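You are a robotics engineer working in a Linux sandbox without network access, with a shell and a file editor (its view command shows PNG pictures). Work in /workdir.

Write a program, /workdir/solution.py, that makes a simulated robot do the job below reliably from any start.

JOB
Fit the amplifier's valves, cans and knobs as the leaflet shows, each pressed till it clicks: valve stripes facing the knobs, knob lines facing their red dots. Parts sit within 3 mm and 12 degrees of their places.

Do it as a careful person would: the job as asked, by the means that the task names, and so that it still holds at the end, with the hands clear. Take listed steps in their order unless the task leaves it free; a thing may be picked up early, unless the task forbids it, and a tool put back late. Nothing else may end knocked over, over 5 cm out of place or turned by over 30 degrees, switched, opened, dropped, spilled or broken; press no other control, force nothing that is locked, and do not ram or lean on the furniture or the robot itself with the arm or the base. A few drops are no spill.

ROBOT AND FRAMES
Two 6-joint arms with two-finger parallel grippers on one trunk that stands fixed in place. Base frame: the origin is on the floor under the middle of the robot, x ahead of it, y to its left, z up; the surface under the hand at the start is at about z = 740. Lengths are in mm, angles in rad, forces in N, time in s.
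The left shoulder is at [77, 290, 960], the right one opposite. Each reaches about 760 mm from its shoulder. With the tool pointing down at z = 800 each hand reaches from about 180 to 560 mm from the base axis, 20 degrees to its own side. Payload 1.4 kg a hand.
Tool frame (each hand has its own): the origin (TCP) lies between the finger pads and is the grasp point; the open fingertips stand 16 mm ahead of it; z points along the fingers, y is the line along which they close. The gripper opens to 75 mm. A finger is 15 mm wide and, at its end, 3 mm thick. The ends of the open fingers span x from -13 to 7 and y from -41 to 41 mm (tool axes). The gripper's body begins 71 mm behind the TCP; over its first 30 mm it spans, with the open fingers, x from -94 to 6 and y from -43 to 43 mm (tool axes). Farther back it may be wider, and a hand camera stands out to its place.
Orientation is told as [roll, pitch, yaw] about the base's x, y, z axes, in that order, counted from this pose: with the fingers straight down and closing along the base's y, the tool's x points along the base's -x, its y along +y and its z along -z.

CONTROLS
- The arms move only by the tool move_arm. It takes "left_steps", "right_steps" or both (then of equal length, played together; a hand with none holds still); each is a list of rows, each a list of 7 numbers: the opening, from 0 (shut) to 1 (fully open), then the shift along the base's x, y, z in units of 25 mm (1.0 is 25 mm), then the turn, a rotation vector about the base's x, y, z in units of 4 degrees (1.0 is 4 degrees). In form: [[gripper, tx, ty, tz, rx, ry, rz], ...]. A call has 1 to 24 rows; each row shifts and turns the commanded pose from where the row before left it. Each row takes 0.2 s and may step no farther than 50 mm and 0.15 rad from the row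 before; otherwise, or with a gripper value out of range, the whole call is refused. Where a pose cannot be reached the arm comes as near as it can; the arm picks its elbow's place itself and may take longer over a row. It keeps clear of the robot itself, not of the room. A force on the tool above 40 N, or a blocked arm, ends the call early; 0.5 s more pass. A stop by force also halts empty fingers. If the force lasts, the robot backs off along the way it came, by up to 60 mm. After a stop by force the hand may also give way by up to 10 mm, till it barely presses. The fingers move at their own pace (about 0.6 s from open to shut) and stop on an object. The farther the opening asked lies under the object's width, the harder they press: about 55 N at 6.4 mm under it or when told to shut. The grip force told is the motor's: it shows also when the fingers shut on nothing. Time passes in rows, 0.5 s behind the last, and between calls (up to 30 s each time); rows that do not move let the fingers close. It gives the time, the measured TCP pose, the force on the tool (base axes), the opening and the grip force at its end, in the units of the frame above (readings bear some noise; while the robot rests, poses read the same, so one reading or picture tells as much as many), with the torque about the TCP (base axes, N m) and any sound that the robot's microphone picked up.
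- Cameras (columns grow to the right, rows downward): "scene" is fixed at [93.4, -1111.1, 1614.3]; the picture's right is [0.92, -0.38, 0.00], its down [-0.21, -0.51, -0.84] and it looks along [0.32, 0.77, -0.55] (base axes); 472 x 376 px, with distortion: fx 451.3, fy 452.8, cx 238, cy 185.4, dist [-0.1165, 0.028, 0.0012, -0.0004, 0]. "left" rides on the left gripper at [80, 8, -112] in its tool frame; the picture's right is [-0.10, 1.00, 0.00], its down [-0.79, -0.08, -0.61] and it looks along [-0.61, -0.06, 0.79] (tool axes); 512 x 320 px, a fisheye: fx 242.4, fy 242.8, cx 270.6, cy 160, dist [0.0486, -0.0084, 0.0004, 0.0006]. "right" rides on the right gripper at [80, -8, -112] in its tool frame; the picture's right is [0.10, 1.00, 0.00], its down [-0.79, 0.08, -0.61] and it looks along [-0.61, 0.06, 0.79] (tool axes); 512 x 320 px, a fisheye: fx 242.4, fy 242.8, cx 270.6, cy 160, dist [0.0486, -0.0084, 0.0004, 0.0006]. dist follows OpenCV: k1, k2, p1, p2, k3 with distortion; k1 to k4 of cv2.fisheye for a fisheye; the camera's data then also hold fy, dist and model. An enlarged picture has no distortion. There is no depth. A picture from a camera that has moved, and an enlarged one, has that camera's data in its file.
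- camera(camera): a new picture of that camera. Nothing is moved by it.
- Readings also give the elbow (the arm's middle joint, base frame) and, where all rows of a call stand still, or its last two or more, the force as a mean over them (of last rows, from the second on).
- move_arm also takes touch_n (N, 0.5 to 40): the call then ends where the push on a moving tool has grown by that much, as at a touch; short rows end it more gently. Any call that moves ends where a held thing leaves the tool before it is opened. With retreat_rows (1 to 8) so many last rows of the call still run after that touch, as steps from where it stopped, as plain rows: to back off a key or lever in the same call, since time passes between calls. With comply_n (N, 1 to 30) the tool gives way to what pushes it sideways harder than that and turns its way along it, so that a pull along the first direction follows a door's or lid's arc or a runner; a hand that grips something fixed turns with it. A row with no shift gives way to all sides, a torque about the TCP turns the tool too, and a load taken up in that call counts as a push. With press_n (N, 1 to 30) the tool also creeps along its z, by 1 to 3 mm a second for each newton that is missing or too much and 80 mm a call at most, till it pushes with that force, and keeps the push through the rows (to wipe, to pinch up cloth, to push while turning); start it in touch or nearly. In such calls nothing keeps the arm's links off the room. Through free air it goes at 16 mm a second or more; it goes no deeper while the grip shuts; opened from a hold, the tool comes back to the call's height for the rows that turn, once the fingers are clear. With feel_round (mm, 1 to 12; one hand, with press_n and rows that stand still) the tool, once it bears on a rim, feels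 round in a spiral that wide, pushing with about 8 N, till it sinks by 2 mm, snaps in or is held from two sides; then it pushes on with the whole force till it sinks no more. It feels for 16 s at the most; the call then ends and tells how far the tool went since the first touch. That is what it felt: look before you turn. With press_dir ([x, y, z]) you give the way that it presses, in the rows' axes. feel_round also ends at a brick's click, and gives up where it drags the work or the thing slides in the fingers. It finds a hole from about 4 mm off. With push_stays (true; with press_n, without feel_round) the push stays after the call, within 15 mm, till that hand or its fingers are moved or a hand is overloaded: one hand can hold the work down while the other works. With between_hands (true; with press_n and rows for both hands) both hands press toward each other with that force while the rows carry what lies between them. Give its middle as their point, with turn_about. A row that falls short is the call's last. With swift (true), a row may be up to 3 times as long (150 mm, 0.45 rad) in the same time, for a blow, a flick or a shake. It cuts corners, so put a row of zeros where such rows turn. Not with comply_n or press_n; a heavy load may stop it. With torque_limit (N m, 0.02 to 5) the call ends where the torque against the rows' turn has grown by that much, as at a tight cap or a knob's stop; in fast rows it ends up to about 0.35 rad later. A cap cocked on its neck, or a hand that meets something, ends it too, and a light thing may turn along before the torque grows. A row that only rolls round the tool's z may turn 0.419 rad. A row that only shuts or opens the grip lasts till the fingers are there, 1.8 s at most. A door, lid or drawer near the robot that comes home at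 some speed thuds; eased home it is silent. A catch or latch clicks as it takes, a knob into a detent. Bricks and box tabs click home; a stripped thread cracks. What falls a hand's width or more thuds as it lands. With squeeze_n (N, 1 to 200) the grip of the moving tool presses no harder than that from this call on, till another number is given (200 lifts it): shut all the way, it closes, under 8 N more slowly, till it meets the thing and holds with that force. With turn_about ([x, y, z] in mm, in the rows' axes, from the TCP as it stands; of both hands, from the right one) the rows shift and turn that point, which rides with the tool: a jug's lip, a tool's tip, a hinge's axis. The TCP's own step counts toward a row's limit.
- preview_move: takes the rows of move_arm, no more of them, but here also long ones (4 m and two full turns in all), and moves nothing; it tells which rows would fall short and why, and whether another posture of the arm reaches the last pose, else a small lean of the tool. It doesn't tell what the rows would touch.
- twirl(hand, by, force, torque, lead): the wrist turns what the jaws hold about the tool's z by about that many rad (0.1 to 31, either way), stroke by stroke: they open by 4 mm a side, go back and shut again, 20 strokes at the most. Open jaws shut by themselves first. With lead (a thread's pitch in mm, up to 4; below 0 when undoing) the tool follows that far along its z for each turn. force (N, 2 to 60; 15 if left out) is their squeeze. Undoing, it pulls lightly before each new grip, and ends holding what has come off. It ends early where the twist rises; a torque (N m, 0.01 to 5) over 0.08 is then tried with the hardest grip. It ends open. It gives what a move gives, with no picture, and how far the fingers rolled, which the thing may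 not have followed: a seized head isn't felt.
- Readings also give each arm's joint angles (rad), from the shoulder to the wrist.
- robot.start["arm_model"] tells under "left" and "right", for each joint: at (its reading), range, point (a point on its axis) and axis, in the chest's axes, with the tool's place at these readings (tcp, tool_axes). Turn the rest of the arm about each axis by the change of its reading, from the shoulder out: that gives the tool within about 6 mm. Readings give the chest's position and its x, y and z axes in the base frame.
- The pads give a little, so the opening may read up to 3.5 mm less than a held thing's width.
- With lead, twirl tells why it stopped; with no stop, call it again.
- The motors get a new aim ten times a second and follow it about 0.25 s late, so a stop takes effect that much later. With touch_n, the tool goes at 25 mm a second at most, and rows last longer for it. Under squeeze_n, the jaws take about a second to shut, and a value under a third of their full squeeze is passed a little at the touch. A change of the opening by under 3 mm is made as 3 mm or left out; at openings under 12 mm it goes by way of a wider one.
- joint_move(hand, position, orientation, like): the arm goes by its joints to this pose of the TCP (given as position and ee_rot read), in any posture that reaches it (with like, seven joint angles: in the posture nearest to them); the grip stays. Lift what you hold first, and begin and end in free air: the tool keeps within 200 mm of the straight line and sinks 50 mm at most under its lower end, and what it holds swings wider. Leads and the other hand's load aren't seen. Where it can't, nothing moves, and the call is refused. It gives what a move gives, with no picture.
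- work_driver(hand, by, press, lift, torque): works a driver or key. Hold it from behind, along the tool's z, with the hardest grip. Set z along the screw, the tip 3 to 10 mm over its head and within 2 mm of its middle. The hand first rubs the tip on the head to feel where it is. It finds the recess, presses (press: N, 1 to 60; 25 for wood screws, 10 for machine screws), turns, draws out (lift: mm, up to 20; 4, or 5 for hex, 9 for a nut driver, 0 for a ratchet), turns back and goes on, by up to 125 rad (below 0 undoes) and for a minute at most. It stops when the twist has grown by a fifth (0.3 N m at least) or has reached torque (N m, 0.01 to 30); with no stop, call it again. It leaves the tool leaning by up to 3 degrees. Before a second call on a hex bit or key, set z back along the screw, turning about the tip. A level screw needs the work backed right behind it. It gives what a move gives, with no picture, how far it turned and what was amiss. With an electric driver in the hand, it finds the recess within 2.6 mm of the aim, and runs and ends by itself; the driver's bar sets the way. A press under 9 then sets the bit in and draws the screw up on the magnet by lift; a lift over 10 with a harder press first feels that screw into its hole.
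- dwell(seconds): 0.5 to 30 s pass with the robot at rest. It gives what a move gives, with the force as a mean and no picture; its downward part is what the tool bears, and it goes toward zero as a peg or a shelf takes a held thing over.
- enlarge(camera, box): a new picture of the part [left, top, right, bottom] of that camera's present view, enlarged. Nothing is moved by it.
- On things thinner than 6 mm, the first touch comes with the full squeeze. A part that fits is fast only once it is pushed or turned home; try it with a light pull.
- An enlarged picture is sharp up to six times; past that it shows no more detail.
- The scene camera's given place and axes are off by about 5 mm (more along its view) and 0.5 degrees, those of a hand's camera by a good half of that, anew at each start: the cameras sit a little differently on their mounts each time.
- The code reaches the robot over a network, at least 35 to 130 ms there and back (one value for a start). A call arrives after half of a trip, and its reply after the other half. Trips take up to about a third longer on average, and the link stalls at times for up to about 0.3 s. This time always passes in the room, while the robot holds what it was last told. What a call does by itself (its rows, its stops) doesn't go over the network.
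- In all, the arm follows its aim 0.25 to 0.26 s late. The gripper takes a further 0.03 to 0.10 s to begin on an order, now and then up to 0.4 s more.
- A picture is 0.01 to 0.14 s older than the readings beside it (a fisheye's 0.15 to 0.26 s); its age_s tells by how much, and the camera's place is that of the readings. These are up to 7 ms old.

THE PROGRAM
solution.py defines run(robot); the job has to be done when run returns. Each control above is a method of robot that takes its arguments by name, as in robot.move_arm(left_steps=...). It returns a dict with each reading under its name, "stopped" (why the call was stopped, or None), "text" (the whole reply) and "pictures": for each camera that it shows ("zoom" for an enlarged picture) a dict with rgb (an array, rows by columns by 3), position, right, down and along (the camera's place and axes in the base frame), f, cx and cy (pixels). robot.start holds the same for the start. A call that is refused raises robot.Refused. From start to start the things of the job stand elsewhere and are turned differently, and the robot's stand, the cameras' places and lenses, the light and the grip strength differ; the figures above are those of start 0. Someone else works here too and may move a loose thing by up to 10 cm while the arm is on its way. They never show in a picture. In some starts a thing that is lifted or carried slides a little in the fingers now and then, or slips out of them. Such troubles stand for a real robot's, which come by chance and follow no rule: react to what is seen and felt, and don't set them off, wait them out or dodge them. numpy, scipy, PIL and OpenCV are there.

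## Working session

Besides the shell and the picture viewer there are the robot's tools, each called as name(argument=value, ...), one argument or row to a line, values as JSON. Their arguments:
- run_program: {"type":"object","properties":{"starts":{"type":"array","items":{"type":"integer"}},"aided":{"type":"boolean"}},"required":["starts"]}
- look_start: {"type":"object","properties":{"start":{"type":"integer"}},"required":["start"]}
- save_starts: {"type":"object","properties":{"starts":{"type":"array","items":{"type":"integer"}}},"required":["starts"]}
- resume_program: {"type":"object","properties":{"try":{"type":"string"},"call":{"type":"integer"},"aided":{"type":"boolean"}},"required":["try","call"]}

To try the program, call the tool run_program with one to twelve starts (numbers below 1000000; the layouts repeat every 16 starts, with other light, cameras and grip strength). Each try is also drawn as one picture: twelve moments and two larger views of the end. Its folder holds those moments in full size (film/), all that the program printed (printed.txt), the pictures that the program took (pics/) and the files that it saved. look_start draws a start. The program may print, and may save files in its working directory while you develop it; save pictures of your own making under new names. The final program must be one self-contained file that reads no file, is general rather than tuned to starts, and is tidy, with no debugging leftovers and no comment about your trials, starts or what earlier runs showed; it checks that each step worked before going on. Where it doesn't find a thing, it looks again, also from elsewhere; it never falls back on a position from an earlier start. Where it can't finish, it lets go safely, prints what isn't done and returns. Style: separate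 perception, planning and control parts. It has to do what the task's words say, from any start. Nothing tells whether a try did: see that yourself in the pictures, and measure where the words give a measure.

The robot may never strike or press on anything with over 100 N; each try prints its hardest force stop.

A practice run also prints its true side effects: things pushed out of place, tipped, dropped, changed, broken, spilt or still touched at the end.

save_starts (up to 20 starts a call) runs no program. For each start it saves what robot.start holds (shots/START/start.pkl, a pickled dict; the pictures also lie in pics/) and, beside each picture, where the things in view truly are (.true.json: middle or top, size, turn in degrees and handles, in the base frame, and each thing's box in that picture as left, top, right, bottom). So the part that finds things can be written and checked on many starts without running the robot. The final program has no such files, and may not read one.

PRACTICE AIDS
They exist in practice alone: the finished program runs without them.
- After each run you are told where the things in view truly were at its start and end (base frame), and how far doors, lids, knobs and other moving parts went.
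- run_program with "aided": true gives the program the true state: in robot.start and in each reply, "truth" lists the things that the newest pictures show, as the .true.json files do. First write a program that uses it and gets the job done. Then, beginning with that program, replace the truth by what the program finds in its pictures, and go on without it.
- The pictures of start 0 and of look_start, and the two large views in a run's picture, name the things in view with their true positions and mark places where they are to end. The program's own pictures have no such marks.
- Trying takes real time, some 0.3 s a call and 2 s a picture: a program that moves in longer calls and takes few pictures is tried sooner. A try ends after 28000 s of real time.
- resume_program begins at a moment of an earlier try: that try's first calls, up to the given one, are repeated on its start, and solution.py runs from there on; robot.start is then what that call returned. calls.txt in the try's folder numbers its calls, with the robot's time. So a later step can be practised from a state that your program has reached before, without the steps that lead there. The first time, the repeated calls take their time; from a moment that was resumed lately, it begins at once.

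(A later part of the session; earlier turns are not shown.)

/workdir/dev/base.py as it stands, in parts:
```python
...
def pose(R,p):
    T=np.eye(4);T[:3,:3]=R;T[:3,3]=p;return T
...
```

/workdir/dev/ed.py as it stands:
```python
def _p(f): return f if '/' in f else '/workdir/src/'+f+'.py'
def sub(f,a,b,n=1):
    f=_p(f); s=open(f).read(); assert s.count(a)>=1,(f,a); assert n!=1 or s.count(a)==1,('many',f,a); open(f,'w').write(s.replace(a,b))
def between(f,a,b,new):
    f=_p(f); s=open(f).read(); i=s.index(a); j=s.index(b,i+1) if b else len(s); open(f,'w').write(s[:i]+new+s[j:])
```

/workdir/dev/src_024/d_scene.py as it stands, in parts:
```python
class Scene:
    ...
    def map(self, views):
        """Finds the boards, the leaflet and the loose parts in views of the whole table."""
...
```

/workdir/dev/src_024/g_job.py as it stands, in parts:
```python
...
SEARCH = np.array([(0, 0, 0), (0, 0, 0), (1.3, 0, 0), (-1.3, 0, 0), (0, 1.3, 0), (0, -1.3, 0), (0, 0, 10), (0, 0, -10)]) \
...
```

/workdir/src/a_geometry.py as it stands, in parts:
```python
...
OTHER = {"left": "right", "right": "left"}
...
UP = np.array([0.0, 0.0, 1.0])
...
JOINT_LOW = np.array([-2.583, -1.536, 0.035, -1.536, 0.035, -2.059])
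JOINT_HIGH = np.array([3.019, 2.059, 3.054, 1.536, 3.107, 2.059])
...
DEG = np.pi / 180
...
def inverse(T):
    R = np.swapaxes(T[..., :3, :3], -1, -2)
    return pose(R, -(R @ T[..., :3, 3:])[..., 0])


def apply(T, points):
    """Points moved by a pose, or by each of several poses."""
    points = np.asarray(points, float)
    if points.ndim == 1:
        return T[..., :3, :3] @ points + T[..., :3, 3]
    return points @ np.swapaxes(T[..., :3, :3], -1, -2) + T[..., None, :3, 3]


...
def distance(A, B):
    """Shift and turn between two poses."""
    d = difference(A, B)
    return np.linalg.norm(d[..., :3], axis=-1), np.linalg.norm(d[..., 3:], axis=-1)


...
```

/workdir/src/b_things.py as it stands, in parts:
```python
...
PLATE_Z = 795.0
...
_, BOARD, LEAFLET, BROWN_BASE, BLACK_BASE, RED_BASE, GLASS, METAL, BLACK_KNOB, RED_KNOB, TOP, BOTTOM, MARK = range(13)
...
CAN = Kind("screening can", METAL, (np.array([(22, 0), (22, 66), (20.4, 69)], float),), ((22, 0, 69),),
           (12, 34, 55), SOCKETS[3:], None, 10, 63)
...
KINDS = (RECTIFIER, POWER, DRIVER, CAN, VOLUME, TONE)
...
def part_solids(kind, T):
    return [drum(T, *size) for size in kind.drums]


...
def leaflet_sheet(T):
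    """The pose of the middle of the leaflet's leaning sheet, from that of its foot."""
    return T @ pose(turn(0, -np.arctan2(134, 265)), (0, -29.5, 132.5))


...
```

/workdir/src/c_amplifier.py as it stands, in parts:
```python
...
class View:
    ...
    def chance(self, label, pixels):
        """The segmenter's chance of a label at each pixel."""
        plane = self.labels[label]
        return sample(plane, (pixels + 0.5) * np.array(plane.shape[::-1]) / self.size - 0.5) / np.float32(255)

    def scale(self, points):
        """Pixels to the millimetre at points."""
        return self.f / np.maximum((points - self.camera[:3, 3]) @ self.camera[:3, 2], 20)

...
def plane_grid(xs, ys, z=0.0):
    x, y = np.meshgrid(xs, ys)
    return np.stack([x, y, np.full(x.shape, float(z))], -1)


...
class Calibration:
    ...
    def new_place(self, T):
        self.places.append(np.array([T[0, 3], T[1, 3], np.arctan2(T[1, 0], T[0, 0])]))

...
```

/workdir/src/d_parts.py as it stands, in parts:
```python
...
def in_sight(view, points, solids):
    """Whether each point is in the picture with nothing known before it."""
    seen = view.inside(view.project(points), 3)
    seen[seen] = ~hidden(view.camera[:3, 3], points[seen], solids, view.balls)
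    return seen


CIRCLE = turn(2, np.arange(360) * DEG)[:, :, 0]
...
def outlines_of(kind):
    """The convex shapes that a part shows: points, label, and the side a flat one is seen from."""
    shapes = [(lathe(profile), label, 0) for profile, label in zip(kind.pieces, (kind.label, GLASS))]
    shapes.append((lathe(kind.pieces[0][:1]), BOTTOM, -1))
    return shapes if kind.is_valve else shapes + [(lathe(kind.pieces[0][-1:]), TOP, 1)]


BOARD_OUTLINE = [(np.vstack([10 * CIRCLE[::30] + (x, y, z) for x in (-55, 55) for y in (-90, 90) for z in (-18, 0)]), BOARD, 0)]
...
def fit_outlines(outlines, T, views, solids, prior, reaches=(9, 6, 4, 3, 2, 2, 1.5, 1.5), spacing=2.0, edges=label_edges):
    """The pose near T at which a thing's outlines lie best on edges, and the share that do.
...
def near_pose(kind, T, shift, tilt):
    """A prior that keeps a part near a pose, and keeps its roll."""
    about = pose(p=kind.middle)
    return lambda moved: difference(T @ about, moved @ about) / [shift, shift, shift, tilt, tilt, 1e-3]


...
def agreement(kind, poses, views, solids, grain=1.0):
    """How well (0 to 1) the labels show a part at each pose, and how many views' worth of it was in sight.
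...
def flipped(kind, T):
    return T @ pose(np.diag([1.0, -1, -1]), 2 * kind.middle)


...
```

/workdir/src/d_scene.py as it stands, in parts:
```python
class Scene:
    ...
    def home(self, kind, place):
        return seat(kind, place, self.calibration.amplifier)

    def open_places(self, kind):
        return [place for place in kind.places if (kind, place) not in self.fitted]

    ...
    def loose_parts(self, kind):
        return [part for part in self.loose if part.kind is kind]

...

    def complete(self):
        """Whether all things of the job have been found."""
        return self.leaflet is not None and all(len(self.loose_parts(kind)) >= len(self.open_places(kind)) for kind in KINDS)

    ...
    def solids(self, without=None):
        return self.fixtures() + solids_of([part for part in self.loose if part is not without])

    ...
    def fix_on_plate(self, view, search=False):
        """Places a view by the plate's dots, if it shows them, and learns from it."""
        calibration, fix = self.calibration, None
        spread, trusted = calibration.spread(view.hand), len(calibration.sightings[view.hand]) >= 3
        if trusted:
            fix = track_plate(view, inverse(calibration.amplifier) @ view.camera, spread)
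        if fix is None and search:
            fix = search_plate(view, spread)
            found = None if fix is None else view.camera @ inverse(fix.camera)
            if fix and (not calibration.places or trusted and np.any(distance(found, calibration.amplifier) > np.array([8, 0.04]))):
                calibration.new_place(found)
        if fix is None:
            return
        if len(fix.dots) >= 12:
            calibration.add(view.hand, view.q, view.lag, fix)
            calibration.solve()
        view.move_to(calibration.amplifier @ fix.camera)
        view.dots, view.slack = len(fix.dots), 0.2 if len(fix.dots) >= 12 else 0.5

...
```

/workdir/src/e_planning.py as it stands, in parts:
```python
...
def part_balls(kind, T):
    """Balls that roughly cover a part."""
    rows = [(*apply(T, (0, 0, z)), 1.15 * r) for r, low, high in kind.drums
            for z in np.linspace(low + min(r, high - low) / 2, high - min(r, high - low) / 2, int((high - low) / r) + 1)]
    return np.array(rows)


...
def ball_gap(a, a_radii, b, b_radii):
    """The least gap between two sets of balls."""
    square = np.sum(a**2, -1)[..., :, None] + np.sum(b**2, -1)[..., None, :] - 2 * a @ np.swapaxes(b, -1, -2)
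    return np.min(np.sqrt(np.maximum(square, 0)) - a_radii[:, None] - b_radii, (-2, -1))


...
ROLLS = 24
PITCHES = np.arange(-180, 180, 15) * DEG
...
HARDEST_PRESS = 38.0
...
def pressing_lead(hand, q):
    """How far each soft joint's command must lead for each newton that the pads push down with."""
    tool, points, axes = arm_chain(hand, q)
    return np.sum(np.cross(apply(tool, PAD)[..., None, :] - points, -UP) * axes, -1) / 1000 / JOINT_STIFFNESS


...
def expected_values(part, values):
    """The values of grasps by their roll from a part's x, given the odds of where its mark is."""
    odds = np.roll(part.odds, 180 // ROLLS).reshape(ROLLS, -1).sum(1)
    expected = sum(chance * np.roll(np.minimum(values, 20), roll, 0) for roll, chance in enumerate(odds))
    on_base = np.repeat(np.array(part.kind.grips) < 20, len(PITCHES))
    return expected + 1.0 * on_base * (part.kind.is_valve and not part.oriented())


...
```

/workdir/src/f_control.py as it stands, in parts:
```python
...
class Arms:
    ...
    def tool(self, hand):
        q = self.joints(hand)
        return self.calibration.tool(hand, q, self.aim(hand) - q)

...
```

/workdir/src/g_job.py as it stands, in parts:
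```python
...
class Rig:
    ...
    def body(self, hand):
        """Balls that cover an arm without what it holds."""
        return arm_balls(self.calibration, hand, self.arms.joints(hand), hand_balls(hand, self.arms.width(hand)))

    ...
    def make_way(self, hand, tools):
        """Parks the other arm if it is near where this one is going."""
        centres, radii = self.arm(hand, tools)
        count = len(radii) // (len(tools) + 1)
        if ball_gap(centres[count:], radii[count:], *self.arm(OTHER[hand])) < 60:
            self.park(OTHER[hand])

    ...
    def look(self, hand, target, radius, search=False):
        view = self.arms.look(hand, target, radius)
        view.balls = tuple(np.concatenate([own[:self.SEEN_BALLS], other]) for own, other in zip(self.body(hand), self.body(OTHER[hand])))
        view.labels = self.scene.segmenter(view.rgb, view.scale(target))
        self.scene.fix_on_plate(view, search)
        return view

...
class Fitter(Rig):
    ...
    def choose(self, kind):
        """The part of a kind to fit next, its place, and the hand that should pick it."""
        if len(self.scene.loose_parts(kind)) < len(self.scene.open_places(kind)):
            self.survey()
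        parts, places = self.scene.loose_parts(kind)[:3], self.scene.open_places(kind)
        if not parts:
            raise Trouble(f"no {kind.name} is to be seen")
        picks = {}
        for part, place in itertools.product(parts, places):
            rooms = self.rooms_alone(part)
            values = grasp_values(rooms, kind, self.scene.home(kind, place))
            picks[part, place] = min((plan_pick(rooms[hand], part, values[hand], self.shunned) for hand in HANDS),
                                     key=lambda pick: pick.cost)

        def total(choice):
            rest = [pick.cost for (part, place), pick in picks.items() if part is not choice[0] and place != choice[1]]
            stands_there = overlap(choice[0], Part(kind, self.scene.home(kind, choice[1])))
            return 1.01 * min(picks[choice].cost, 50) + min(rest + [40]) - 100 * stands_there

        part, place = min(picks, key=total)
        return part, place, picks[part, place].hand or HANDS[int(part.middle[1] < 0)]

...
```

```bash
cd /workdir; sed -n '1,272p;302,457p' src/d_parts.py; head -c 600 src/z_weights.py; cat dev/build.py
```

```text
# ======================================================================================
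# Perception: segmenting pictures, and finding the parts, boards and leaflet in them
# ======================================================================================

class Segmenter:
    """A small U-Net that labels each pixel; its weights are at the end of this file."""
    LAYERS = ((3, 12, 24), (3, 24, 24), (1, 96, 56), (3, 56, 56), (1, 224, 56), (3, 56, 56), (1, 224, 56),
              (3, 56, 56), (3, 56, 56), (3, 56, 56), (3, 56, 24), (3, 24, 24), (1, 24, 13))
    COLOURS = np.float32([[0.4, 3, 1.5], [0.4, -3, 1.5], [0.4, 0, -3]])
    BEST_SCALE = 2.2  # pixels to the millimetre

    def __init__(self):
        stream = io.BytesIO(lzma.decompress(base64.b85decode("".join(WEIGHTS.split()))))
        self.layers = []
        for size, inputs, outputs in self.LAYERS:
            step, bias = np.frombuffer(stream.read(4 * outputs), "<f2").astype(np.float32).reshape(2, -1)
            weights = np.frombuffer(stream.read(size * size * inputs * outputs), np.int8)
            self.layers.append((weights.reshape(size, size * inputs, outputs) * step, bias))

    def layer(self, index, x, floor=0.0):
        weights, out = self.layers[index]
        size, (rows, columns, _) = len(weights), x.shape
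        x = np.pad(x, ((size // 2,) * 2, (size // 2,) * 2, (0, 0)))
        x = np.concatenate([x[:, k:k + columns] for k in range(size)], -1)
        for k in range(size):
            out = out + x[k:k + rows] @ weights[k]
        return np.maximum(out, floor)

    def __call__(self, rgb, scale):
        def halved(x):
            return np.concatenate([x[i::2, j::2] for i in (0, 1) for j in (0, 1)], -1)

        def doubled(x):
            return cv2.resize(x, None, fx=2, fy=2, interpolation=cv2.INTER_LINEAR)

        size = [16 * max(4, round(n * min(1, self.BEST_SCALE / scale) / 16)) for n in rgb.shape[1::-1]]
        x = (np.log(cv2.resize(rgb, size, interpolation=cv2.INTER_AREA) + np.float32(12)) - 4.5) @ self.COLOURS
        levels = []
        for index in (0, 2, 4, 6):
            x = self.layer(index, halved(x))
            x = x + self.layer(index + 1, x)
            levels.append(x)
        x = levels[2] + doubled(x + self.layer(8, x))
        x = levels[1] + doubled(x + self.layer(9, x))
        x = levels[0] + doubled(self.layer(10, x))
        odds = np.exp(np.minimum(self.layer(12, x + self.layer(11, x), -60), 60))
        odds[..., :TOP] /= odds[..., :TOP].sum(-1, keepdims=True)
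        odds[..., TOP:] /= 1 + odds[..., TOP:]
        return np.ascontiguousarray(np.moveaxis(np.uint8(255 * odds + 0.5), -1, 0))


def hidden(eyes, points, solids, balls):
    """Whether the sight line from each eye to each point is cut by a solid or a ball."""
    eyes, points = np.broadcast_arrays(eyes, points)
    length = np.linalg.norm(eyes - points, axis=-1)
    back = (eyes - points) / length[..., None]

    def passes(centres, radii):
        ahead = back @ centres.T - np.sum(back * points, -1, keepdims=True)
        along = np.clip(ahead, 0, length[..., None])
        square = np.sum(points**2, -1, keepdims=True) + np.sum(centres**2, -1) - 2 * points @ centres.T
        return (square - 2 * along * ahead + along**2 < radii**2) & (along < length[..., None] - 45)

    cut = np.zeros(length.shape, bool) if balls is None else passes(balls[0], balls[1] + 1).any(-1)
    for solid in solids:
        near = passes(solid.pose[None, :3, 3], np.linalg.norm(solid.half))[..., 0] & ~cut
        if near.any():
            steps = np.minimum(np.arange(4, 240, 5), length[near, None])
            cut[near] = solid.distance(points[near, None] + back[near, None] * steps[..., None]).min(-1) < 0
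    return cut


def in_sight(view, points, solids):
    """Whether each point is in the picture with nothing known before it."""
    seen = view.inside(view.project(points), 3)
    seen[seen] = ~hidden(view.camera[:3, 3], points[seen], solids, view.balls)
    return seen


CIRCLE = turn(2, np.arange(360) * DEG)[:, :, 0]


def lathe(profile, step=5):
    profile = np.array(profile, float)
    return (profile[:, 0, None, None] * CIRCLE[::step] + profile[:, 1, None, None] * UP).reshape(-1, 3)


def outlines_of(kind):
    """The convex shapes that a part shows: points, label, and the side a flat one is seen from."""
    shapes = [(lathe(profile), label, 0) for profile, label in zip(kind.pieces, (kind.label, GLASS))]
    shapes.append((lathe(kind.pieces[0][:1]), BOTTOM, -1))
    return shapes if kind.is_valve else shapes + [(lathe(kind.pieces[0][-1:]), TOP, 1)]


BOARD_OUTLINE = [(np.vstack([10 * CIRCLE[::30] + (x, y, z) for x in (-55, 55) for y in (-90, 90) for z in (-18, 0)]), BOARD, 0)]
SHEET = apply(leaflet_sheet(np.eye(4)), plane_grid(np.linspace(-210, 210, 15), np.linspace(-148, 148, 11))[..., [0, 2, 1]]).reshape(-1, 3)


def hull_points(view, T, points, spacing):
    """Evenly spaced points on the outline of a convex body, and their outward normals in the picture."""
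    points = points[apply(inverse(view.camera) @ T, points)[:, 2] > 25]
    if len(points) < 12:
        return np.zeros((0, 3)), np.zeros((0, 2))
    pixels = view.project(apply(T, points))
    ring = cv2.convexHull(pixels.astype(np.float32), returnPoints=False)[:, 0]
    ring = np.append(ring, ring[0])
    along = np.concatenate([[0], np.cumsum(np.linalg.norm(np.diff(points[ring], axis=0), axis=1))])
    marks = np.arange(spacing / 2, along[-1], spacing)
    side = np.searchsorted(along, marks) - 1
    tangent = unit(pixels[ring[side + 1]] - pixels[ring[side]])
    return np.stack([np.interp(marks, along, column) for column in points[ring].T], 1), tangent[:, ::-1] * [1, -1]


def visible_outlines(outlines, T, views, solids, spacing=2.0):
    """For each outline in each view: the view's index, the label, and the points in sight with their normals."""
    lines = []
    for v, view in enumerate(views):
        eye = apply(inverse(T), view.camera[:3, 3])
        for cloud, label, side in outlines:
            if side == 0 or side * unit(eye - cloud.mean(0))[2] > 0.2:
                points, normals = hull_points(view, T, cloud, spacing)
                seen = in_sight(view, apply(T, points), solids)
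                lines += [(v, label, points[seen], normals[seen])] * bool(seen.any())
    return lines


def label_edges(view, label, points, pixels, normals, scale, reach):
    """How far (mm) outside each outline point its label ends, the weight of that, and whether it ends near."""
    across = np.linspace(-1, 1, 13)[:, None] * reach
    chance = view.chance(label, pixels[:, None] + (normals * scale[:, None])[:, None] * across)
    offset = (chance[:, 1:] + chance[:, :-1]).mean(1) * reach - reach
    found = chance[:, :2].mean(1) * (1 - chance[:, -2:].mean(1))
    return offset, found / (1 + (2 * offset / reach)**2) / (reach**2 / 9 + (1.2 / scale)**2), found


def picture_edges(kind, view, label, points, pixels, normals, scale, reach):
    """Like label_edges, from the steps of colour in the picture itself. A valve's waist is left out,
    as the glass bends it."""
    scale = scale.mean()
    step = max(reach * scale / 4, 0.6)
    across, beside = np.arange(-11, 12) * step, np.arange(-2, 3) * scale * 0.45
    grid = pixels[:, None, None] + normals[:, None, None] * across[:, None, None] \
        + (normals[:, ::-1] * [-1, 1])[:, None, None] * beside[:, None]
    profile = sample(cv2.GaussianBlur(np.float32(view.rgb), (0, 0), max(0.8, 0.6 * step)), grid).mean(2)
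    profile /= profile.mean(1, keepdims=True) + 12
    slope = np.linalg.norm(profile[:, 2:] - profile[:, :-2], axis=-1)
    before, at, after = slope[:, :-2], slope[:, 1:-1], slope[:, 2:]
    peak = (at >= before) & (at > after)
    offsets = (across[2:-2] + step * parabola_peak(before, at, after) * peak) / scale
    weights = peak * at**2 / (at**2 + 0.15**2) * np.exp(-0.5 * (offsets / reach)**2)
    total = weights.sum(1)
    waist = kind.is_valve & (np.abs(points[:, 2] - kind.pieces[0][-1, 1] - 2) < 2.5)
    weight = total / (total + 0.15) * ~waist / (4 * reach**2)
    return np.sum(weights * offsets, 1) / (total + 1e-9), weight, weights.max(1)


def fit_outlines(outlines, T, views, solids, prior, reaches=(9, 6, 4, 3, 2, 2, 1.5, 1.5), spacing=2.0, edges=label_edges):
    """The pose near T at which a thing's outlines lie best on edges, and the share that do.

    prior(T) gives weighted misses of what else is known about the pose. In each view the
    outlines may shift by about its slack, and swell a little.
    """
    steps = np.array([1e-2] * 3 + [1e-4] * 3)
    warps = np.zeros((len(views), 3))
    stiffness = np.ravel([(view.slack, view.slack, 0.3) for view in views]) ** -2.0
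    for stage, reach in enumerate(reaches):
        if stage % 2 == 0:
            lines = visible_outlines(outlines, T, views, solids, spacing)
        near = np.array([T] + [nudged(T, step) for step in np.diag(steps)])
        misses = np.array([prior(moved) for moved in near])
        J = (misses[1:] - misses[0]).T / steps
        H = np.diag(np.concatenate([[1e-3] * 3 + [1] * 3, stiffness]))
        H[:6, :6] += J.T @ J
        b = np.concatenate([-J.T @ misses[0], -stiffness * warps.ravel()])
        on_edge = [np.zeros(5)]
        for v, label, points, normals in lines:
            view, world = views[v], apply(near, points)
            scale, pixels = view.scale(world[0]), view.project(world)
            warped = pixels[0] + (warps[v, :2] + warps[v, 2] * normals) * scale[:, None]
            offset, weight, found = edges(view, label, points, warped, normals, scale, reach)
            weight /= 2 if label in (GLASS, TOP, BOTTOM) else 1
            J = np.zeros((len(points), len(b)))
            J[:, :6] = np.sum((pixels[1:] - pixels[0]) * normals, -1).T / steps / scale[:, None]
            J[:, 6 + 3 * v:9 + 3 * v] = np.column_stack([normals, np.ones(len(points))])
            H, b = H + J.T @ (J * weight[:, None]), b + J.T @ (weight * offset)
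            on_edge.append(found)
        x = np.linalg.solve(H, b)
        T, warps = nudged(T, x[:6]), warps + x[6:].reshape(-1, 3)
    return T, np.concatenate(on_edge).mean()


def near_pose(kind, T, shift, tilt):
    """A prior that keeps a part near a pose, and keeps its roll."""
    about = pose(p=kind.middle)
    return lambda moved: difference(T @ about, moved @ about) / [shift, shift, shift, tilt, tilt, 1e-3]


def level_at(z):
    """A prior that keeps a thing level at a height."""
    return lambda T: np.array([(T[2, 3] - z) / 0.3, T[2, 0] / 1e-3, T[2, 1] / 1e-3])


@functools.cache
def surface_of(kind):
    """Points on a part with their normals, and whether each is glass, top and bottom."""
    rows = []
    for piece, profile in enumerate(kind.pieces):
        heights = np.arange(profile[0, 1] + 2, profile[-1, 1] - 1, 4 if kind.top < 20 else 7)
        for radius, height in zip(np.interp(heights, profile[:, 1], profile[:, 0]), heights):
            rows += [(*(radius - 1) * out[:2], height, *out, piece, 0, 0) for out in CIRCLE[::30]]
    for (radius, height), side in ((kind.pieces[0][0], -1), (kind.pieces[-1][-1], 1)):
        shares = (0.85,) if kind.is_valve else (0.35, 0.6, 0.8)
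        rows += [(*point, 0, 0, side, 0, side > 0, side < 0) for share in shares * bool(radius)
                 for point in lathe([(radius * share, height)], 40)]
    return np.array(rows, float)


def agreement(kind, poses, views, solids, grain=1.0):
    """How well (0 to 1) the labels show a part at each pose, and how many views' worth of it was in sight.
    What is hidden is judged on a lattice of `grain` mm."""
    surface = surface_of(kind)
    glass, top, bottom = surface[:, 6:].T
    points = apply(poses, surface[:, :3])
    normals = surface[:, 3:6] @ np.swapaxes(poses[:, :3, :3], 1, 2)
    cells = np.rint((points - points.mean((0, 1))) / grain).reshape(-1, 3)
    _, first, cell = np.unique(cells @ [1, 1e3, 1e6], return_index=True, return_inverse=True)
    probes = points.mean((0, 1)) + grain * cells[first]
    total, sight = np.zeros(len(poses)), np.zeros(len(poses))
    for view in views:
        seen = in_sight(view, probes, solids)
        if not seen.any():
            continue
        pixels = view.project(points)
        weight = np.maximum(np.sum(unit(view.camera[:3, 3] - points) * normals, -1), 0)
        weight *= view.inside(pixels) * seen[cell].reshape(weight.shape) / (weight.sum(1, keepdims=True) + 1e-6)
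        chance = view.chance(kind.label, pixels)
        if kind.is_valve:
            chance = chance * (1 - 0.8 * glass) + view.chance(GLASS, pixels) * (0.6 + 0.4 * glass)
        else:
            chance *= 1 - 0.4 * np.abs(view.chance(TOP, pixels) - top) - 0.4 * np.abs(view.chance(BOTTOM, pixels) - bottom)
        total, sight = total + np.sum(weight * chance, 1), sight + weight.sum(1)
    return total / (sight + 0.02), sight


def flipped(kind, T):
    return T @ pose(np.diag([1.0, -1, -1]), 2 * kind.middle)


def levelled(kind, T):
    """T made exactly upright or upside down if it is so within what a fit can tell."""
    axis = T[:3, 2]
    if abs(axis[2]) < np.cos((15 if kind.top < 20 else 5) * DEG):
        return T
    middle = apply(T, kind.middle)
    return along_axis(np.sign(axis[2]) * UP, middle, T[:3, 0]) @ pose(p=-kind.middle)


def refit(kind, T, views, solids):
    """A loose part's pose fitted from near T, and its merit: up to 2, and 0 if the part is not there."""
    for _ in range(3):
        start = T
        T, share = fit_outlines(outlines_of(kind), T, views, solids, near_pose(kind, T, 30, 1))
        if share > 0.7 or np.all(distance(start, T) < np.array([2, 0.05])):
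            break
    if not kind.is_valve and np.diff(agreement(kind, np.array([T, flipped(kind, T)]), views, solids)[0]) > 0.01:
        T, share = fit_outlines(outlines_of(kind), flipped(kind, T), views, solids, near_pose(kind, flipped(kind, T), 30, 1))
    T = levelled(kind, T)
    (score,), (sight,) = agreement(kind, T[None], views, solids)
    there = score > 0.55 and sight > 1.1 and TABLE_Z + 3 < apply(T, kind.middle)[2] < 880
    return T, there * (score + share) * min(1, 0.7 + sight / 6)


def slid_poses(kind, T, tool):
    """The poses that a part may have slid to between the pads, and how far (mm) each is from T."""
    pitch, height, off = (a.ravel() for a in np.meshgrid(
        np.arange(0, 360, 12) * DEG, np.arange(2, kind.top, 6), np.arange(-10, 11, 5)))
    held = inverse(tool) @ T
    upright = pose(turn(1, -np.arctan2(held[0, 2], held[2, 2])) @ held[:3, :3])
    guesses = tool @ pose(turn(1, pitch), PAD) @ pose(p=np.stack([off, 0 * off, -height], 1)) @ upright
    shift, angle = distance(T @ pose(p=kind.middle), guesses @ pose(p=kind.middle))
    return guesses, shift + 25 * angle


def votes(views, labels, points):
    """For each label, the share of views that show it at each point; and how many views see each point."""
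    total, count = np.zeros((len(labels),) + points.shape[:-1], np.float32), np.zeros(points.shape[:-1], np.float32)
    for view in views:
        blind = np.zeros(view.size[::-1], np.uint8)
        centres, radii = view.balls
        for pixel, radius, depth in zip(view.project(centres), radii, apply(inverse(view.camera), centres)[:, 2]):
            if depth > radius + 8:
                cv2.circle(blind, [int(p) for p in pixel], int(1.1 * radius * view.f / depth), 1, -1)
        pixels = view.project(points)
        seen = view.inside(pixels) & (view.scale(points) > 0.55)
        seen[seen] = sample(blind, pixels[seen], cv2.INTER_NEAREST) == 0
        count += seen
        for row, label in zip(total, labels):
            row[seen] += view.chance(label, pixels[seen])
    return total / (count + 0.7), count


def all_axes(count=300):
    heights = np.linspace(-1, 1, count)
    return unit(CIRCLE[np.arange(count) * 137 % 360] * np.sqrt(1 - heights**2)[:, None] + heights[:, None] * UP)


def detect_parts(kinds, views, low, high, solids, taken):
    """Parts that the views may show between two corners of the table besides those taken, each with its merit."""
    cells = np.stack(np.meshgrid(*map(np.arange, (*low, 744), (*high, 870), (6.0,) * 3), indexing="ij"), -1)
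    found = []
    for kind, share in zip(kinds, votes(views, [kind.label for kind in kinds], cells)[0]):
        share = ndimage.gaussian_filter(share**2, 2.0 if kind is CAN else 1.0)
        peaks = (share > 0.04) & (share == ndimage.maximum_filter(share, 5))
        centres = cells[peaks][np.argsort(-share[peaks])]
        for solid in solids_of(taken):
            centres = centres[solid.distance(centres) > 3]
        for centre in centres[:len(kind.places) + 2]:
            guesses = along_axis(all_axes(), centre) @ pose(p=-kind.pieces[0][-1, 1] / 2 * UP)
            scores = agreement(kind, guesses, views, solids, 200)[0]
            best = guesses[np.argmax(scores)]
            second = guesses[np.argmax(scores * (np.abs(guesses[:, :3, 2] @ best[:3, 2]) < 0.7))]
            fits = [refit(kind, T, views, solids) for T in (best, second)]
            found += [(Part(kind, T), merit) for T, merit in fits]
    return found


def overlap(a, b):
    """Whether two parts would stand in the same place."""
    core = apply(a.pose, np.linspace(0.2, 0.8, 5)[:, None] * 2 * a.kind.middle)
    return min(solid.distance(core).min() for solid in part_solids(b.kind, b.pose)) < 4


def detect_boards(views, solids):
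    cells = plane_grid(np.arange(200, 900, 6.0), np.arange(-650, 650, 6.0), BOARD_Z)
    share = votes(views, [BOARD], cells)[0][0]
    offsets = plane_grid(np.arange(-20, 21) * 6.0, np.arange(-20, 21) * 6.0)
    angles = np.arange(0, 180, 6) * DEG
    shapes = [np.all(np.abs(offsets @ turn(2, angle))[..., :2] < (65, 100), -1) for angle in angles]
    boards = []
    for _ in range(2):
        scores = np.array([cv2.filter2D(share, -1, np.float32(shape / shape.sum())) for shape in shapes])
        k, row, column = np.unravel_index(np.argmax(scores), scores.shape)
        if scores.max() > 0.3:
            boards.append(fit_board(pose(turn(2, angles[k]), cells[row, column]), views, solids))
            share[board_solid(boards[-1]).distance(cells) < 12] = 0
    return boards


def fit_board(T, views, solids, doubt=30.0):
    def prior(moved):
        return np.concatenate([level_at(BOARD_Z)(moved), difference(T, moved)[[0, 1, 5]] * [1, 1, 100] / doubt])

    return fit_outlines(BOARD_OUTLINE, T, views, solids, prior, (12, 8, 6, 4, 3, 3), 8)[0]


def detect_leaflet(views, solids):
    cells = np.stack(np.meshgrid(np.arange(560, 1060, 10.0), np.arange(-600, 600, 10.0), np.arange(745, 1010, 10.0),
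                                 indexing="ij"), -1)
    share, count = votes(views, [LEAFLET], cells)
    evidence = (share[0] - 0.35) * (count > 0)
    x, y, yaw = np.meshgrid(np.arange(690, 940, 10), np.arange(-380, 380, 20), np.arange(-120, -59, 5) * DEG)
    guesses = pose(turn(2, yaw.ravel()), np.stack([x.ravel(), y.ravel(), np.full(x.size, TABLE_Z)], 1))
    index = (apply(guesses, SHEET) - cells[0, 0, 0]) / 10
    scores = ndimage.map_coordinates(evidence, np.moveaxis(index, -1, 0), order=0).mean(1)
    if scores.max() < 0.1:
        return None
    guesses, scores = guesses[scores > scores.max() / 2], scores[scores > scores.max() / 2]
    sheets, hits = inverse(leaflet_sheet(guesses)), []
    for view in views:
        pixels = plane_grid(*(np.arange(20, size, 40) for size in view.size))[..., :2].reshape(-1, 2)
        eyes = apply(sheets, view.camera[:3, 3])[:, None]
        rays = view.rays(pixels[view.chance(LEAFLET, pixels) > 0.8]) @ np.swapaxes(sheets[:, :3, :3], 1, 2)
        hits.append(np.all(np.abs(eyes - rays * eyes[..., 1:2] / rays[..., 1:2]) < (210, 1, 149), -1))
    best = guesses[np.argmax(scores + np.hstack(hits).mean(1))]
    return fit_outlines([(SHEET, LEAFLET, 0)], best, views, solids, level_at(TABLE_Z),
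                        (30, 22, 16, 12, 10, 10), 12)[0]


def mark_patches(kind):
    """Rows of points round a part that its mark would cross, and their normals."""
    if kind.is_valve:
        heights = np.linspace(3, kind.pieces[0][-1, 1] - 2, 6)
        return 15.4 * CIRCLE + heights[:, None, None] * UP, CIRCLE
    radii = np.linspace(0.5, 0.88, 6) * kind.width / 2
    return radii[:, None, None] * CIRCLE + kind.top * UP, np.tile(UP, (360, 1))


def as_seen(part, view, solids):
    """The pose at which a view shows a part, which is off its own if the camera's place is in doubt."""
    if view.slack < 1:
        return part.pose
    exact = copy.copy(view)
    exact.slack = 0.01
    prior = near_pose(part.kind, part.pose, view.slack, 0.005)
    return fit_outlines(outlines_of(part.kind), part.pose, [exact], solids, prior, (3, 2, 1.5, 1.5))[0]


def read_mark(part, views, solids):
    """Updates the odds of where a part's mark is, and rolls its pose to the likeliest place."""
    if part.kind.facing is None:
        return
    patches, outward = mark_patches(part.kind)
    total, watched = np.zeros(360), np.zeros(360)
    for view in views:
        T = as_seen(part, view, solids)
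        points, normals = apply(T, patches), outward @ T[:3, :3].T
        pixels = view.project(points)
        weight = face_on(part.kind, view.camera[:3, 3], points, normals) * in_sight(view, points, solids)
        weight *= np.maximum(view.chance(part.kind.label, pixels), view.chance(MARK, pixels))
        weight *= min(view.scale(part.middle) / 1.6, 1)**2
        total, watched = total + np.mean(weight * view.chance(MARK, pixels), 0), watched + weight.mean(0)
    profile = total / (watched + 0.15)
    peak = np.argmax(ndimage.gaussian_filter1d(profile, 4, mode="wrap"))
    if profile[peak] > 0.4:
        around = peak + np.arange(-20, 21)
        angle = np.average(around, weights=profile[around % 360]**2)
        whole = watched[around[8:-8] % 360].min() > 0.12
        odds = np.exp(-0.5 * (wrapped((np.arange(360) - angle) * DEG) / DEG / (2 if whole else 5.5))**2)
        odds *= 1 if whole else part.odds + 1e-4
    else:
        odds = (part.odds + 1e-5) * np.exp(-4 * ndimage.uniform_filter1d(np.minimum(watched - 4 * total, 1.5), 12, mode="wrap"))
    peak = np.argmax(ndimage.gaussian_filter1d(odds, 3, mode="wrap"))
    part.pose, part.odds = part.pose @ pose(turn(2, peak * DEG)), np.roll(odds / odds.sum(), -peak)


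def face_on(kind, eyes, points, normals):
    """How well (0 to 1) each eye would see a mark at each point of a part; a knob's top glares when seen aslant."""
    return np.clip(2.5 * np.sum(unit(eyes - points) * normals, -1) - (0.4 if kind.is_valve else 0.85), 0, 1)
# ======================================================================================
# The segmenter's weights
# ======================================================================================

WEIGHTS = """
{Wp48S^xk9=GL@E0stWa8~^|S5YJf5;cfZv{r~`FguE}+Fot#XY%eRpK6WAR2PYWB?b|fDsKLLl_L5`NiwxHc_AA=sU57|FvoKt~$o6CksolX<tPRN9S?}|P
UUh@`+#7svMLHF)EYk5cgtJx01^KZtxpvNkfpmC-u;Y@Ncz6_;zeazdGKaP%fbCg0vkvl|a8GjEBJhol1ILs18Mi~|+|*QaU5_6erWOszF2f!tz2&j{o3UEh
QrKFSXEMffkt``#uH@V&WntynHv)Fn-fLj5>AvSj9i0&BnAm6v1$Q5ClnEG+5FO9r^W%kHFE;Asc(U4`rRZXU3W#ts<d~F4Yw(;ZR+CsaAF^E5vsIz)hP%Vg
V!H{pRdRL5+agU*9a;import glob,sys
parts=[open(f).read().strip('\n') for f in sorted(glob.glob('/workdir/src/*.py'))]
s='\n\n\n'.join(parts)+'\n'
if len(sys.argv)>1: s+='\n\n'+open('/workdir/dev/hook.py').read()+''.join(open(f'/workdir/dev/{a}.py').read() for a in sys.argv[2:])
open('/workdir/solution.py','w').write(s); compile(s,'solution.py','exec'); print(len(s),s.count('\n'))
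```

```bash
cd /workdir; awk 'length>120 {print FILENAME":"FNR":"$0}' src/[0a-g]*.py
```

```text
src/c_amplifier.py:95:    depth = cv2.matchTemplate(patch, template - template.mean(), cv2.TM_CCORR) / template.var() / template.size * kernel.sum()
src/c_amplifier.py:118:    total = sum(ndimage.maximum_filter(np.maximum(score - 0.5, 0), 3) for score in scores) - 0.03 * np.sum(shifts**2, -1)
src/c_amplifier.py:211:    SPREAD = np.concatenate([np.array([0.5, 0.3, 0.35, 2.6, 2.0, 2.6]) * DEG, [7, 4, 2], np.array([0.15, 0.35, 0.3]) * DEG,
src/d_parts.py:95:BOARD_OUTLINE = [(np.vstack([10 * CIRCLE[::30] + (x, y, z) for x in (-55, 55) for y in (-90, 90) for z in (-18, 0)]), BOARD, 0)]
src/d_parts.py:96:SHEET = apply(leaflet_sheet(np.eye(4)), plane_grid(np.linspace(-210, 210, 15), np.linspace(-148, 148, 11))[..., [0, 2, 1]]).reshape(-1, 3)
src/d_parts.py:157:def fit_outlines(outlines, T, views, solids, prior, reaches=(9, 6, 4, 3, 2, 2, 1.5, 1.5), spacing=2.0, edges=label_edges):
src/d_parts.py:240:            chance *= 1 - 0.4 * np.abs(view.chance(TOP, pixels) - top) - 0.4 * np.abs(view.chance(BOTTOM, pixels) - bottom)
src/d_parts.py:266:        T, share = fit_outlines(outlines_of(kind), flipped(kind, T), views, solids, near_pose(kind, flipped(kind, T), 30, 1))
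src/d_parts.py:450:        odds = (part.odds + 1e-5) * np.exp(-4 * ndimage.uniform_filter1d(np.minimum(watched - 4 * total, 1.5), 12, mode="wrap"))
src/d_scene.py:30:        return self.leaflet is not None and all(len(self.loose_parts(kind)) >= len(self.open_places(kind)) for kind in KINDS)
src/d_scene.py:63:            if fix and (not calibration.places or trusted and np.any(distance(found, calibration.amplifier) > np.array([8, 0.04]))):
src/d_scene.py:146:        seen = sum((in_sight(view, cells, solids) * np.minimum(view.scale(cells) / 1.3, 1)**2 for view in views), 0 * cells[..., 0])
src/d_scene.py:149:        need = ndimage.gaussian_filter(np.exp(-seen) * ~covered * np.clip(near_board / 0.1, 0.08, 1), 2, mode="constant")
src/e_planning.py:30:            for z in np.linspace(low + min(r, high - low) / 2, high - min(r, high - low) / 2, int((high - low) / r) + 1)]
src/e_planning.py:122:    aim = np.clip(aim - [0, 0.3, 0, 0, 0, 0], JOINT_LOW + [0, 0.5, 0.8, 0.1, 0.3, 0.1], JOINT_HIGH - [0, 0, 0.4, 0.1, 0.3, 0.1])
src/e_planning.py:448:    cost = expected_values(part, values)[np.rint(roll * ROLLS / (2 * np.pi)).astype(int) % ROLLS, grip * len(PITCHES) + pitch]
src/e_planning.py:626:        apart = min(ball_gap(a[0, links:], a_radii[links:], b[0], b_radii), ball_gap(a[0], a_radii, b[0, links:], b_radii[links:]))
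src/f_control.py:57:        return self.reply["stopped"] or "a part came loose" * ("pop" in sounds) or "a row fell short" * ("out of reach" in text)
src/g_job.py:88:        view.balls = tuple(np.concatenate([own[:self.SEEN_BALLS], other]) for own, other in zip(self.body(hand), self.body(OTHER[hand])))
src/g_job.py:137:                target, radius, distances = np.array([470, 0, PLATE_Z]) + 100 * CIRCLE[attempt * 137 % 360] * (attempt > 1), 210, (260, 330)
src/g_job.py:192:    SEARCH = [(0, 0, 0), (0, 0, 0), (1.3, 0, 0), (-1.3, 0, 0), (0, 1.3, 0), (0, -1.3, 0), (0, 0, 10), (0, 0, -10)]  # x, y, degrees
src/g_job.py:294:        T = fit_outlines(outlines_of(part.kind), part.pose, views + [view], solids, near_pose(part.kind, part.pose, 3, 0.03))[0]
src/g_job.py:456:        gaps = {(kind, place): min((solid.distance(centres) - radii).min() for solid in part_solids(kind, self.scene.home(kind, place)))
src/g_job.py:545:        self.make_way(hand, self.calibration.tool(hand, q + np.array([[0.5], [1]]) * HARDEST_PRESS * pressing_lead(hand, q)))
src/g_job.py:565:        (score,), (sight,) = agreement(part.kind, part.pose[None], [self.look(hand, part.middle, 130)], self.scene.solids(part))
src/g_job.py:637:                    self.places = [place] + [other for other in self.scene.open_places(kind) if other != place and kind is CAN]
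```

```bash
cd /workdir; cp -r src src_034; sed -n 286,298p src/g_job.py; cd dev; python - <<'E'
from ed import *
sub('c_amplifier','''    depth = cv2.matchTemplate(patch, template - template.mean(), cv2.TM_CCORR) / template.var() / template.size * kernel.sum()
''','''    depth = cv2.matchTemplate(patch, template - template.mean(), cv2.TM_CCORR)
    depth *= kernel.sum() / (template.var() * template.size)
''')
sub('c_amplifier','''    total = sum(ndimage.maximum_filter(np.maximum(score - 0.5, 0), 3) for score in scores) - 0.03 * np.sum(shifts**2, -1)
    return shifts.reshape(-1, 3)[np.argmax(total)]''','''    total = sum(ndimage.maximum_filter(np.maximum(score - 0.5, 0), 3) for score in scores)
    return shifts.reshape(-1, 3)[np.argmax(total - 0.03 * np.sum(shifts**2, -1))]''')
sub('c_amplifier','''    SPREAD = np.concatenate([np.array([0.5, 0.3, 0.35, 2.6, 2.0, 2.6]) * DEG, [7, 4, 2], np.array([0.15, 0.35, 0.3]) * DEG,
''','''    SPREAD = np.concatenate([np.array([0.5, 0.3, 0.35, 2.6, 2.0, 2.6]) * DEG,
                             [7, 4, 2], np.array([0.15, 0.35, 0.3]) * DEG,
''')
sub('d_parts','''BOARD_OUTLINE = [(np.vstack([10 * CIRCLE[::30] + (x, y, z) for x in (-55, 55) for y in (-90, 90) for z in (-18, 0)]), BOARD, 0)]
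SHEET = apply(leaflet_sheet(np.eye(4)), plane_grid(np.linspace(-210, 210, 15), np.linspace(-148, 148, 11))[..., [0, 2, 1]]).reshape(-1, 3)''',
'''BOARD_CORNERS = np.vstack([10 * CIRCLE[::30] + corner for corner in itertools.product((-55, 55), (-90, 90), (-18, 0))])
SHEET = apply(leaflet_sheet(np.eye(4)),
              plane_grid(np.linspace(-210, 210, 15), np.linspace(-148, 148, 11))[..., [0, 2, 1]]).reshape(-1, 3)''')
sub('d_parts','fit_outlines(BOARD_OUTLINE, T,','fit_outlines([(BOARD_CORNERS, BOARD, 0)], T,')
sub('d_parts','''reaches=(9, 6, 4, 3, 2, 2, 1.5, 1.5), spacing=2.0, edges=label_edges):''','''reaches=(9, 6, 4, 3, 2, 2, 1.5, 1.5), spacing=2.0,
                 edges=label_edges):''')
sub('d_parts','''            chance *= 1 - 0.4 * np.abs(view.chance(TOP, pixels) - top) - 0.4 * np.abs(view.chance(BOTTOM, pixels) - bottom)
''','''            wrong_end = np.abs(view.chance(TOP, pixels) - top) + np.abs(view.chance(BOTTOM, pixels) - bottom)
            chance *= 1 - 0.4 * wrong_end
''')
sub('d_parts','''        T, share = fit_outlines(outlines_of(kind), flipped(kind, T), views, solids, near_pose(kind, flipped(kind, T), 30, 1))
''','''        T = flipped(kind, T)
        T, share = fit_outlines(outlines_of(kind), T, views, solids, near_pose(kind, T, 30, 1))
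''')
sub('d_parts','''        odds = (part.odds + 1e-5) * np.exp(-4 * ndimage.uniform_filter1d(np.minimum(watched - 4 * total, 1.5), 12, mode="wrap"))
''','''        blank = ndimage.uniform_filter1d(np.minimum(watched - 4 * total, 1.5), 12, mode="wrap")
        odds = (part.odds + 1e-5) * np.exp(-4 * blank)
''')
sub('d_scene','''        return self.leaflet is not None and all(len(self.loose_parts(kind)) >= len(self.open_places(kind)) for kind in KINDS)
''','''        return self.leaflet is not None and not any(map(self.lacks, KINDS))
''')
sub('d_scene','''    def complete(self):''','''    def lacks(self, kind):
        return len(self.loose_parts(kind)) < len(self.open_places(kind))

    def complete(self):''')
sub('g_job','''        if len(self.scene.loose_parts(kind)) < len(self.scene.open_places(kind)):
''','''        if self.scene.lacks(kind):
''')
sub('d_scene','''            found = None if fix is None else view.camera @ inverse(fix.camera)
            if fix and (not calibration.places or trusted and np.any(distance(found, calibration.amplifier) > np.array([8, 0.04]))):
                calibration.new_place(found)
''','''            if fix:
                found = view.camera @ inverse(fix.camera)
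                moved = trusted and np.any(distance(found, calibration.amplifier) > np.array([8, 0.04]))
                if moved or not calibration.places:
                    calibration.new_place(found)
''')
sub('d_scene','''        seen = sum((in_sight(view, cells, solids) * np.minimum(view.scale(cells) / 1.3, 1)**2 for view in views), 0 * cells[..., 0])
''','''        seen = sum(in_sight(view, cells, solids) * np.minimum(view.scale(cells) / 1.3, 1)**2 for view in views)
''')
sub('d_scene','''        need = ndimage.gaussian_filter(np.exp(-seen) * ~covered * np.clip(near_board / 0.1, 0.08, 1), 2, mode="constant")
''','''        need = np.exp(-seen) * ~covered * np.clip(near_board / 0.1, 0.08, 1)
        need = ndimage.gaussian_filter(need, 2, mode="constant")
''')
sub('e_planning','''    rows = [(*apply(T, (0, 0, z)), 1.15 * r) for r, low, high in kind.drums
            for z in np.linspace(low + min(r, high - low) / 2, high - min(r, high - low) / 2, int((high - low) / r) + 1)]
    return np.array(rows)''','''    rows = []
    for radius, low, high in kind.drums:
        inset = min(radius, high - low) / 2
        heights = np.linspace(low + inset, high - inset, int((high - low) / radius) + 1)
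        rows += [(*apply(T, height * UP), 1.15 * radius) for height in heights]
    return np.array(rows)''')
sub('e_planning','''    aim = np.clip(aim - [0, 0.3, 0, 0, 0, 0], JOINT_LOW + [0, 0.5, 0.8, 0.1, 0.3, 0.1], JOINT_HIGH - [0, 0, 0.4, 0.1, 0.3, 0.1])
''','''    aim = np.clip(aim - [0, 0.3, 0, 0, 0, 0],
                  JOINT_LOW + [0, 0.5, 0.8, 0.1, 0.3, 0.1], JOINT_HIGH - [0, 0, 0.4, 0.1, 0.3, 0.1])
''')
sub('e_planning','''    cost = expected_values(part, values)[np.rint(roll * ROLLS / (2 * np.pi)).astype(int) % ROLLS, grip * len(PITCHES) + pitch]
''','''    nearest = np.rint(roll * ROLLS / (2 * np.pi)).astype(int) % ROLLS
    cost = expected_values(part, values)[nearest, grip * len(PITCHES) + pitch]
''')
sub('e_planning','''        apart = min(ball_gap(a[0, links:], a_radii[links:], b[0], b_radii), ball_gap(a[0], a_radii, b[0, links:], b_radii[links:]))
''','''        apart = min(ball_gap(a[0, links:], a_radii[links:], b[0], b_radii),
                    ball_gap(a[0], a_radii, b[0, links:], b_radii[links:]))
''')
sub('f_control','''        return self.reply["stopped"] or "a part came loose" * ("pop" in sounds) or "a row fell short" * ("out of reach" in text)
''','''        if self.reply["stopped"]:
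            return self.reply["stopped"]
        if "pop" in sounds:
            return "a part came loose"
        return "a row fell short" if "out of reach" in text else None
''')
sub('g_job','''        view.balls = tuple(np.concatenate([own[:self.SEEN_BALLS], other]) for own, other in zip(self.body(hand), self.body(OTHER[hand])))
''','''        view.balls = tuple(np.concatenate([own[:self.SEEN_BALLS], other])
                           for own, other in zip(self.body(hand), self.body(OTHER[hand])))
''')
sub('g_job','''                target, radius, distances = np.array([470, 0, PLATE_Z]) + 100 * CIRCLE[attempt * 137 % 360] * (attempt > 1), 210, (260, 330)
''','''                aside = 100 * CIRCLE[attempt * 137 % 360] * (attempt > 1)
                target, radius, distances = aside + (470, 0, PLATE_Z), 210, (260, 330)
''')
sub('g_job','''    SEARCH = [(0, 0, 0), (0, 0, 0), (1.3, 0, 0), (-1.3, 0, 0), (0, 1.3, 0), (0, -1.3, 0), (0, 0, 10), (0, 0, -10)]  # x, y, degrees
''','''    SEARCH = ((0, 0, 0), (0, 0, 0), (1.3, 0, 0), (-1.3, 0, 0), (0, 1.3, 0), (0, -1.3, 0),
              (0, 0, 10), (0, 0, -10))      # tries at a place: mm along its x and y, and degrees of roll
''')
sub('g_job','''        T = fit_outlines(outlines_of(part.kind), part.pose, views + [view], solids, near_pose(part.kind, part.pose, 3, 0.03))[0]
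''','''        prior = near_pose(part.kind, part.pose, 3, 0.03)
        T = fit_outlines(outlines_of(part.kind), part.pose, views + [view], solids, prior)[0]
''')
sub('g_job','''        gaps = {(kind, place): min((solid.distance(centres) - radii).min() for solid in part_solids(kind, self.scene.home(kind, place)))
''','''        gaps = {(kind, place): min((solid.distance(centres) - radii).min()
                                   for solid in part_solids(kind, self.scene.home(kind, place)))
''')
sub('g_job','''        self.make_way(hand, self.calibration.tool(hand, q + np.array([[0.5], [1]]) * HARDEST_PRESS * pressing_lead(hand, q)))
''','''        lead = HARDEST_PRESS * pressing_lead(hand, q)
        self.make_way(hand, self.calibration.tool(hand, np.array([q + lead / 2, q + lead])))
''')
sub('g_job','''        (score,), (sight,) = agreement(part.kind, part.pose[None], [self.look(hand, part.middle, 130)], self.scene.solids(part))
''','''        view = self.look(hand, part.middle, 130)
        (score,), (sight,) = agreement(part.kind, part.pose[None], [view], self.scene.solids(part))
''')
sub('g_job','''                    self.places = [place] + [other for other in self.scene.open_places(kind) if other != place and kind is CAN]
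''','''                    others = [other for other in self.scene.open_places(kind) if other != place]
                    self.places = [place] + (others if kind is CAN else [])
''')
E
cd ..; awk 'length>120 {print FILENAME":"FNR":"$0}' src/[0a-g]*.py; grep -n "BOARD_OUTLINE" -r dev/*.py | head; python dev/lint.py | head -20; grep -n "def call\|\.call" dev/hook.py
```

```text
    def sight_in(self, hand, part, views, way):
        """Tool poses at a part, corrected by a last look on the way there. If that look disagrees
        a second time with the closer ones before it, those are believed."""
        view = self.look(hand, part.middle, 0.5 * part.kind.top + 35)
        solids = self.scene.solids(part)
        for earlier in views:
            earlier.slack = max(earlier.slack, 1.2)
        view.slack = 0.2
        T = fit_outlines(outlines_of(part.kind), part.pose, views + [view], solids, near_pose(part.kind, part.pose, 3, 0.03))[0]
        score, sight = agreement(part.kind, T[None], [view], solids)
        pad = apply(way[0], PAD)
        shift = apply(T @ inverse(part.pose), pad) - pad
        if sight[0] > 0.25 and score[0] < 0.5 or np.linalg.norm(shift) > 5:
unused local straight d
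undefined top self
unused local width_at height
unused local width_at radii
unused local width_at heights
unused local part_solids T
unused local plate_anchors kind
unused local layer columns
unused local __call__ scale
unused local halved x
unused local label_edges points
unused local picture_edges label
unused local fit_outlines prior
unused local surface_of piece
unused local surface_of height
unused local surface_of side
unused local detect_boards offsets
unused local loose_parts kind
unused local solids without
unused local hand_balls opening
7:def P(*a): print(f"{G.fitter.arms.reply['time'] if G.fitter else 0:6.0f} #{G.calls:<4d}"+' '*G.depth,*a,file=G.f,flush=True)
23:        def call(**k):
27:            G.calls+=1
57:      camera=v.camera,on_plate=v.dots>0,dots=v.dots,balls=v.balls,scale=v.scale(target),amp=s.calibration.amplifier if s.calibration.places else None,call=G.calls,held=s.holder and (s.holder,s.part.kind.name,s.grasp.copy(),s.arms.tool(s.holder),id(s.part),s.part.oriented()),fitted=[(k.name,p) for k,p in s.scene.fitted],loose=[(p.kind.name,p.pose.copy(),p.oriented()) for p in s.scene.loose],boards=list(s.scene.boards),leaflet=s.scene.leaflet)); v.index=len(G.views)-1
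62:def look(s,*a): G.lastcall=G.calls; return _look(s,*a)
```

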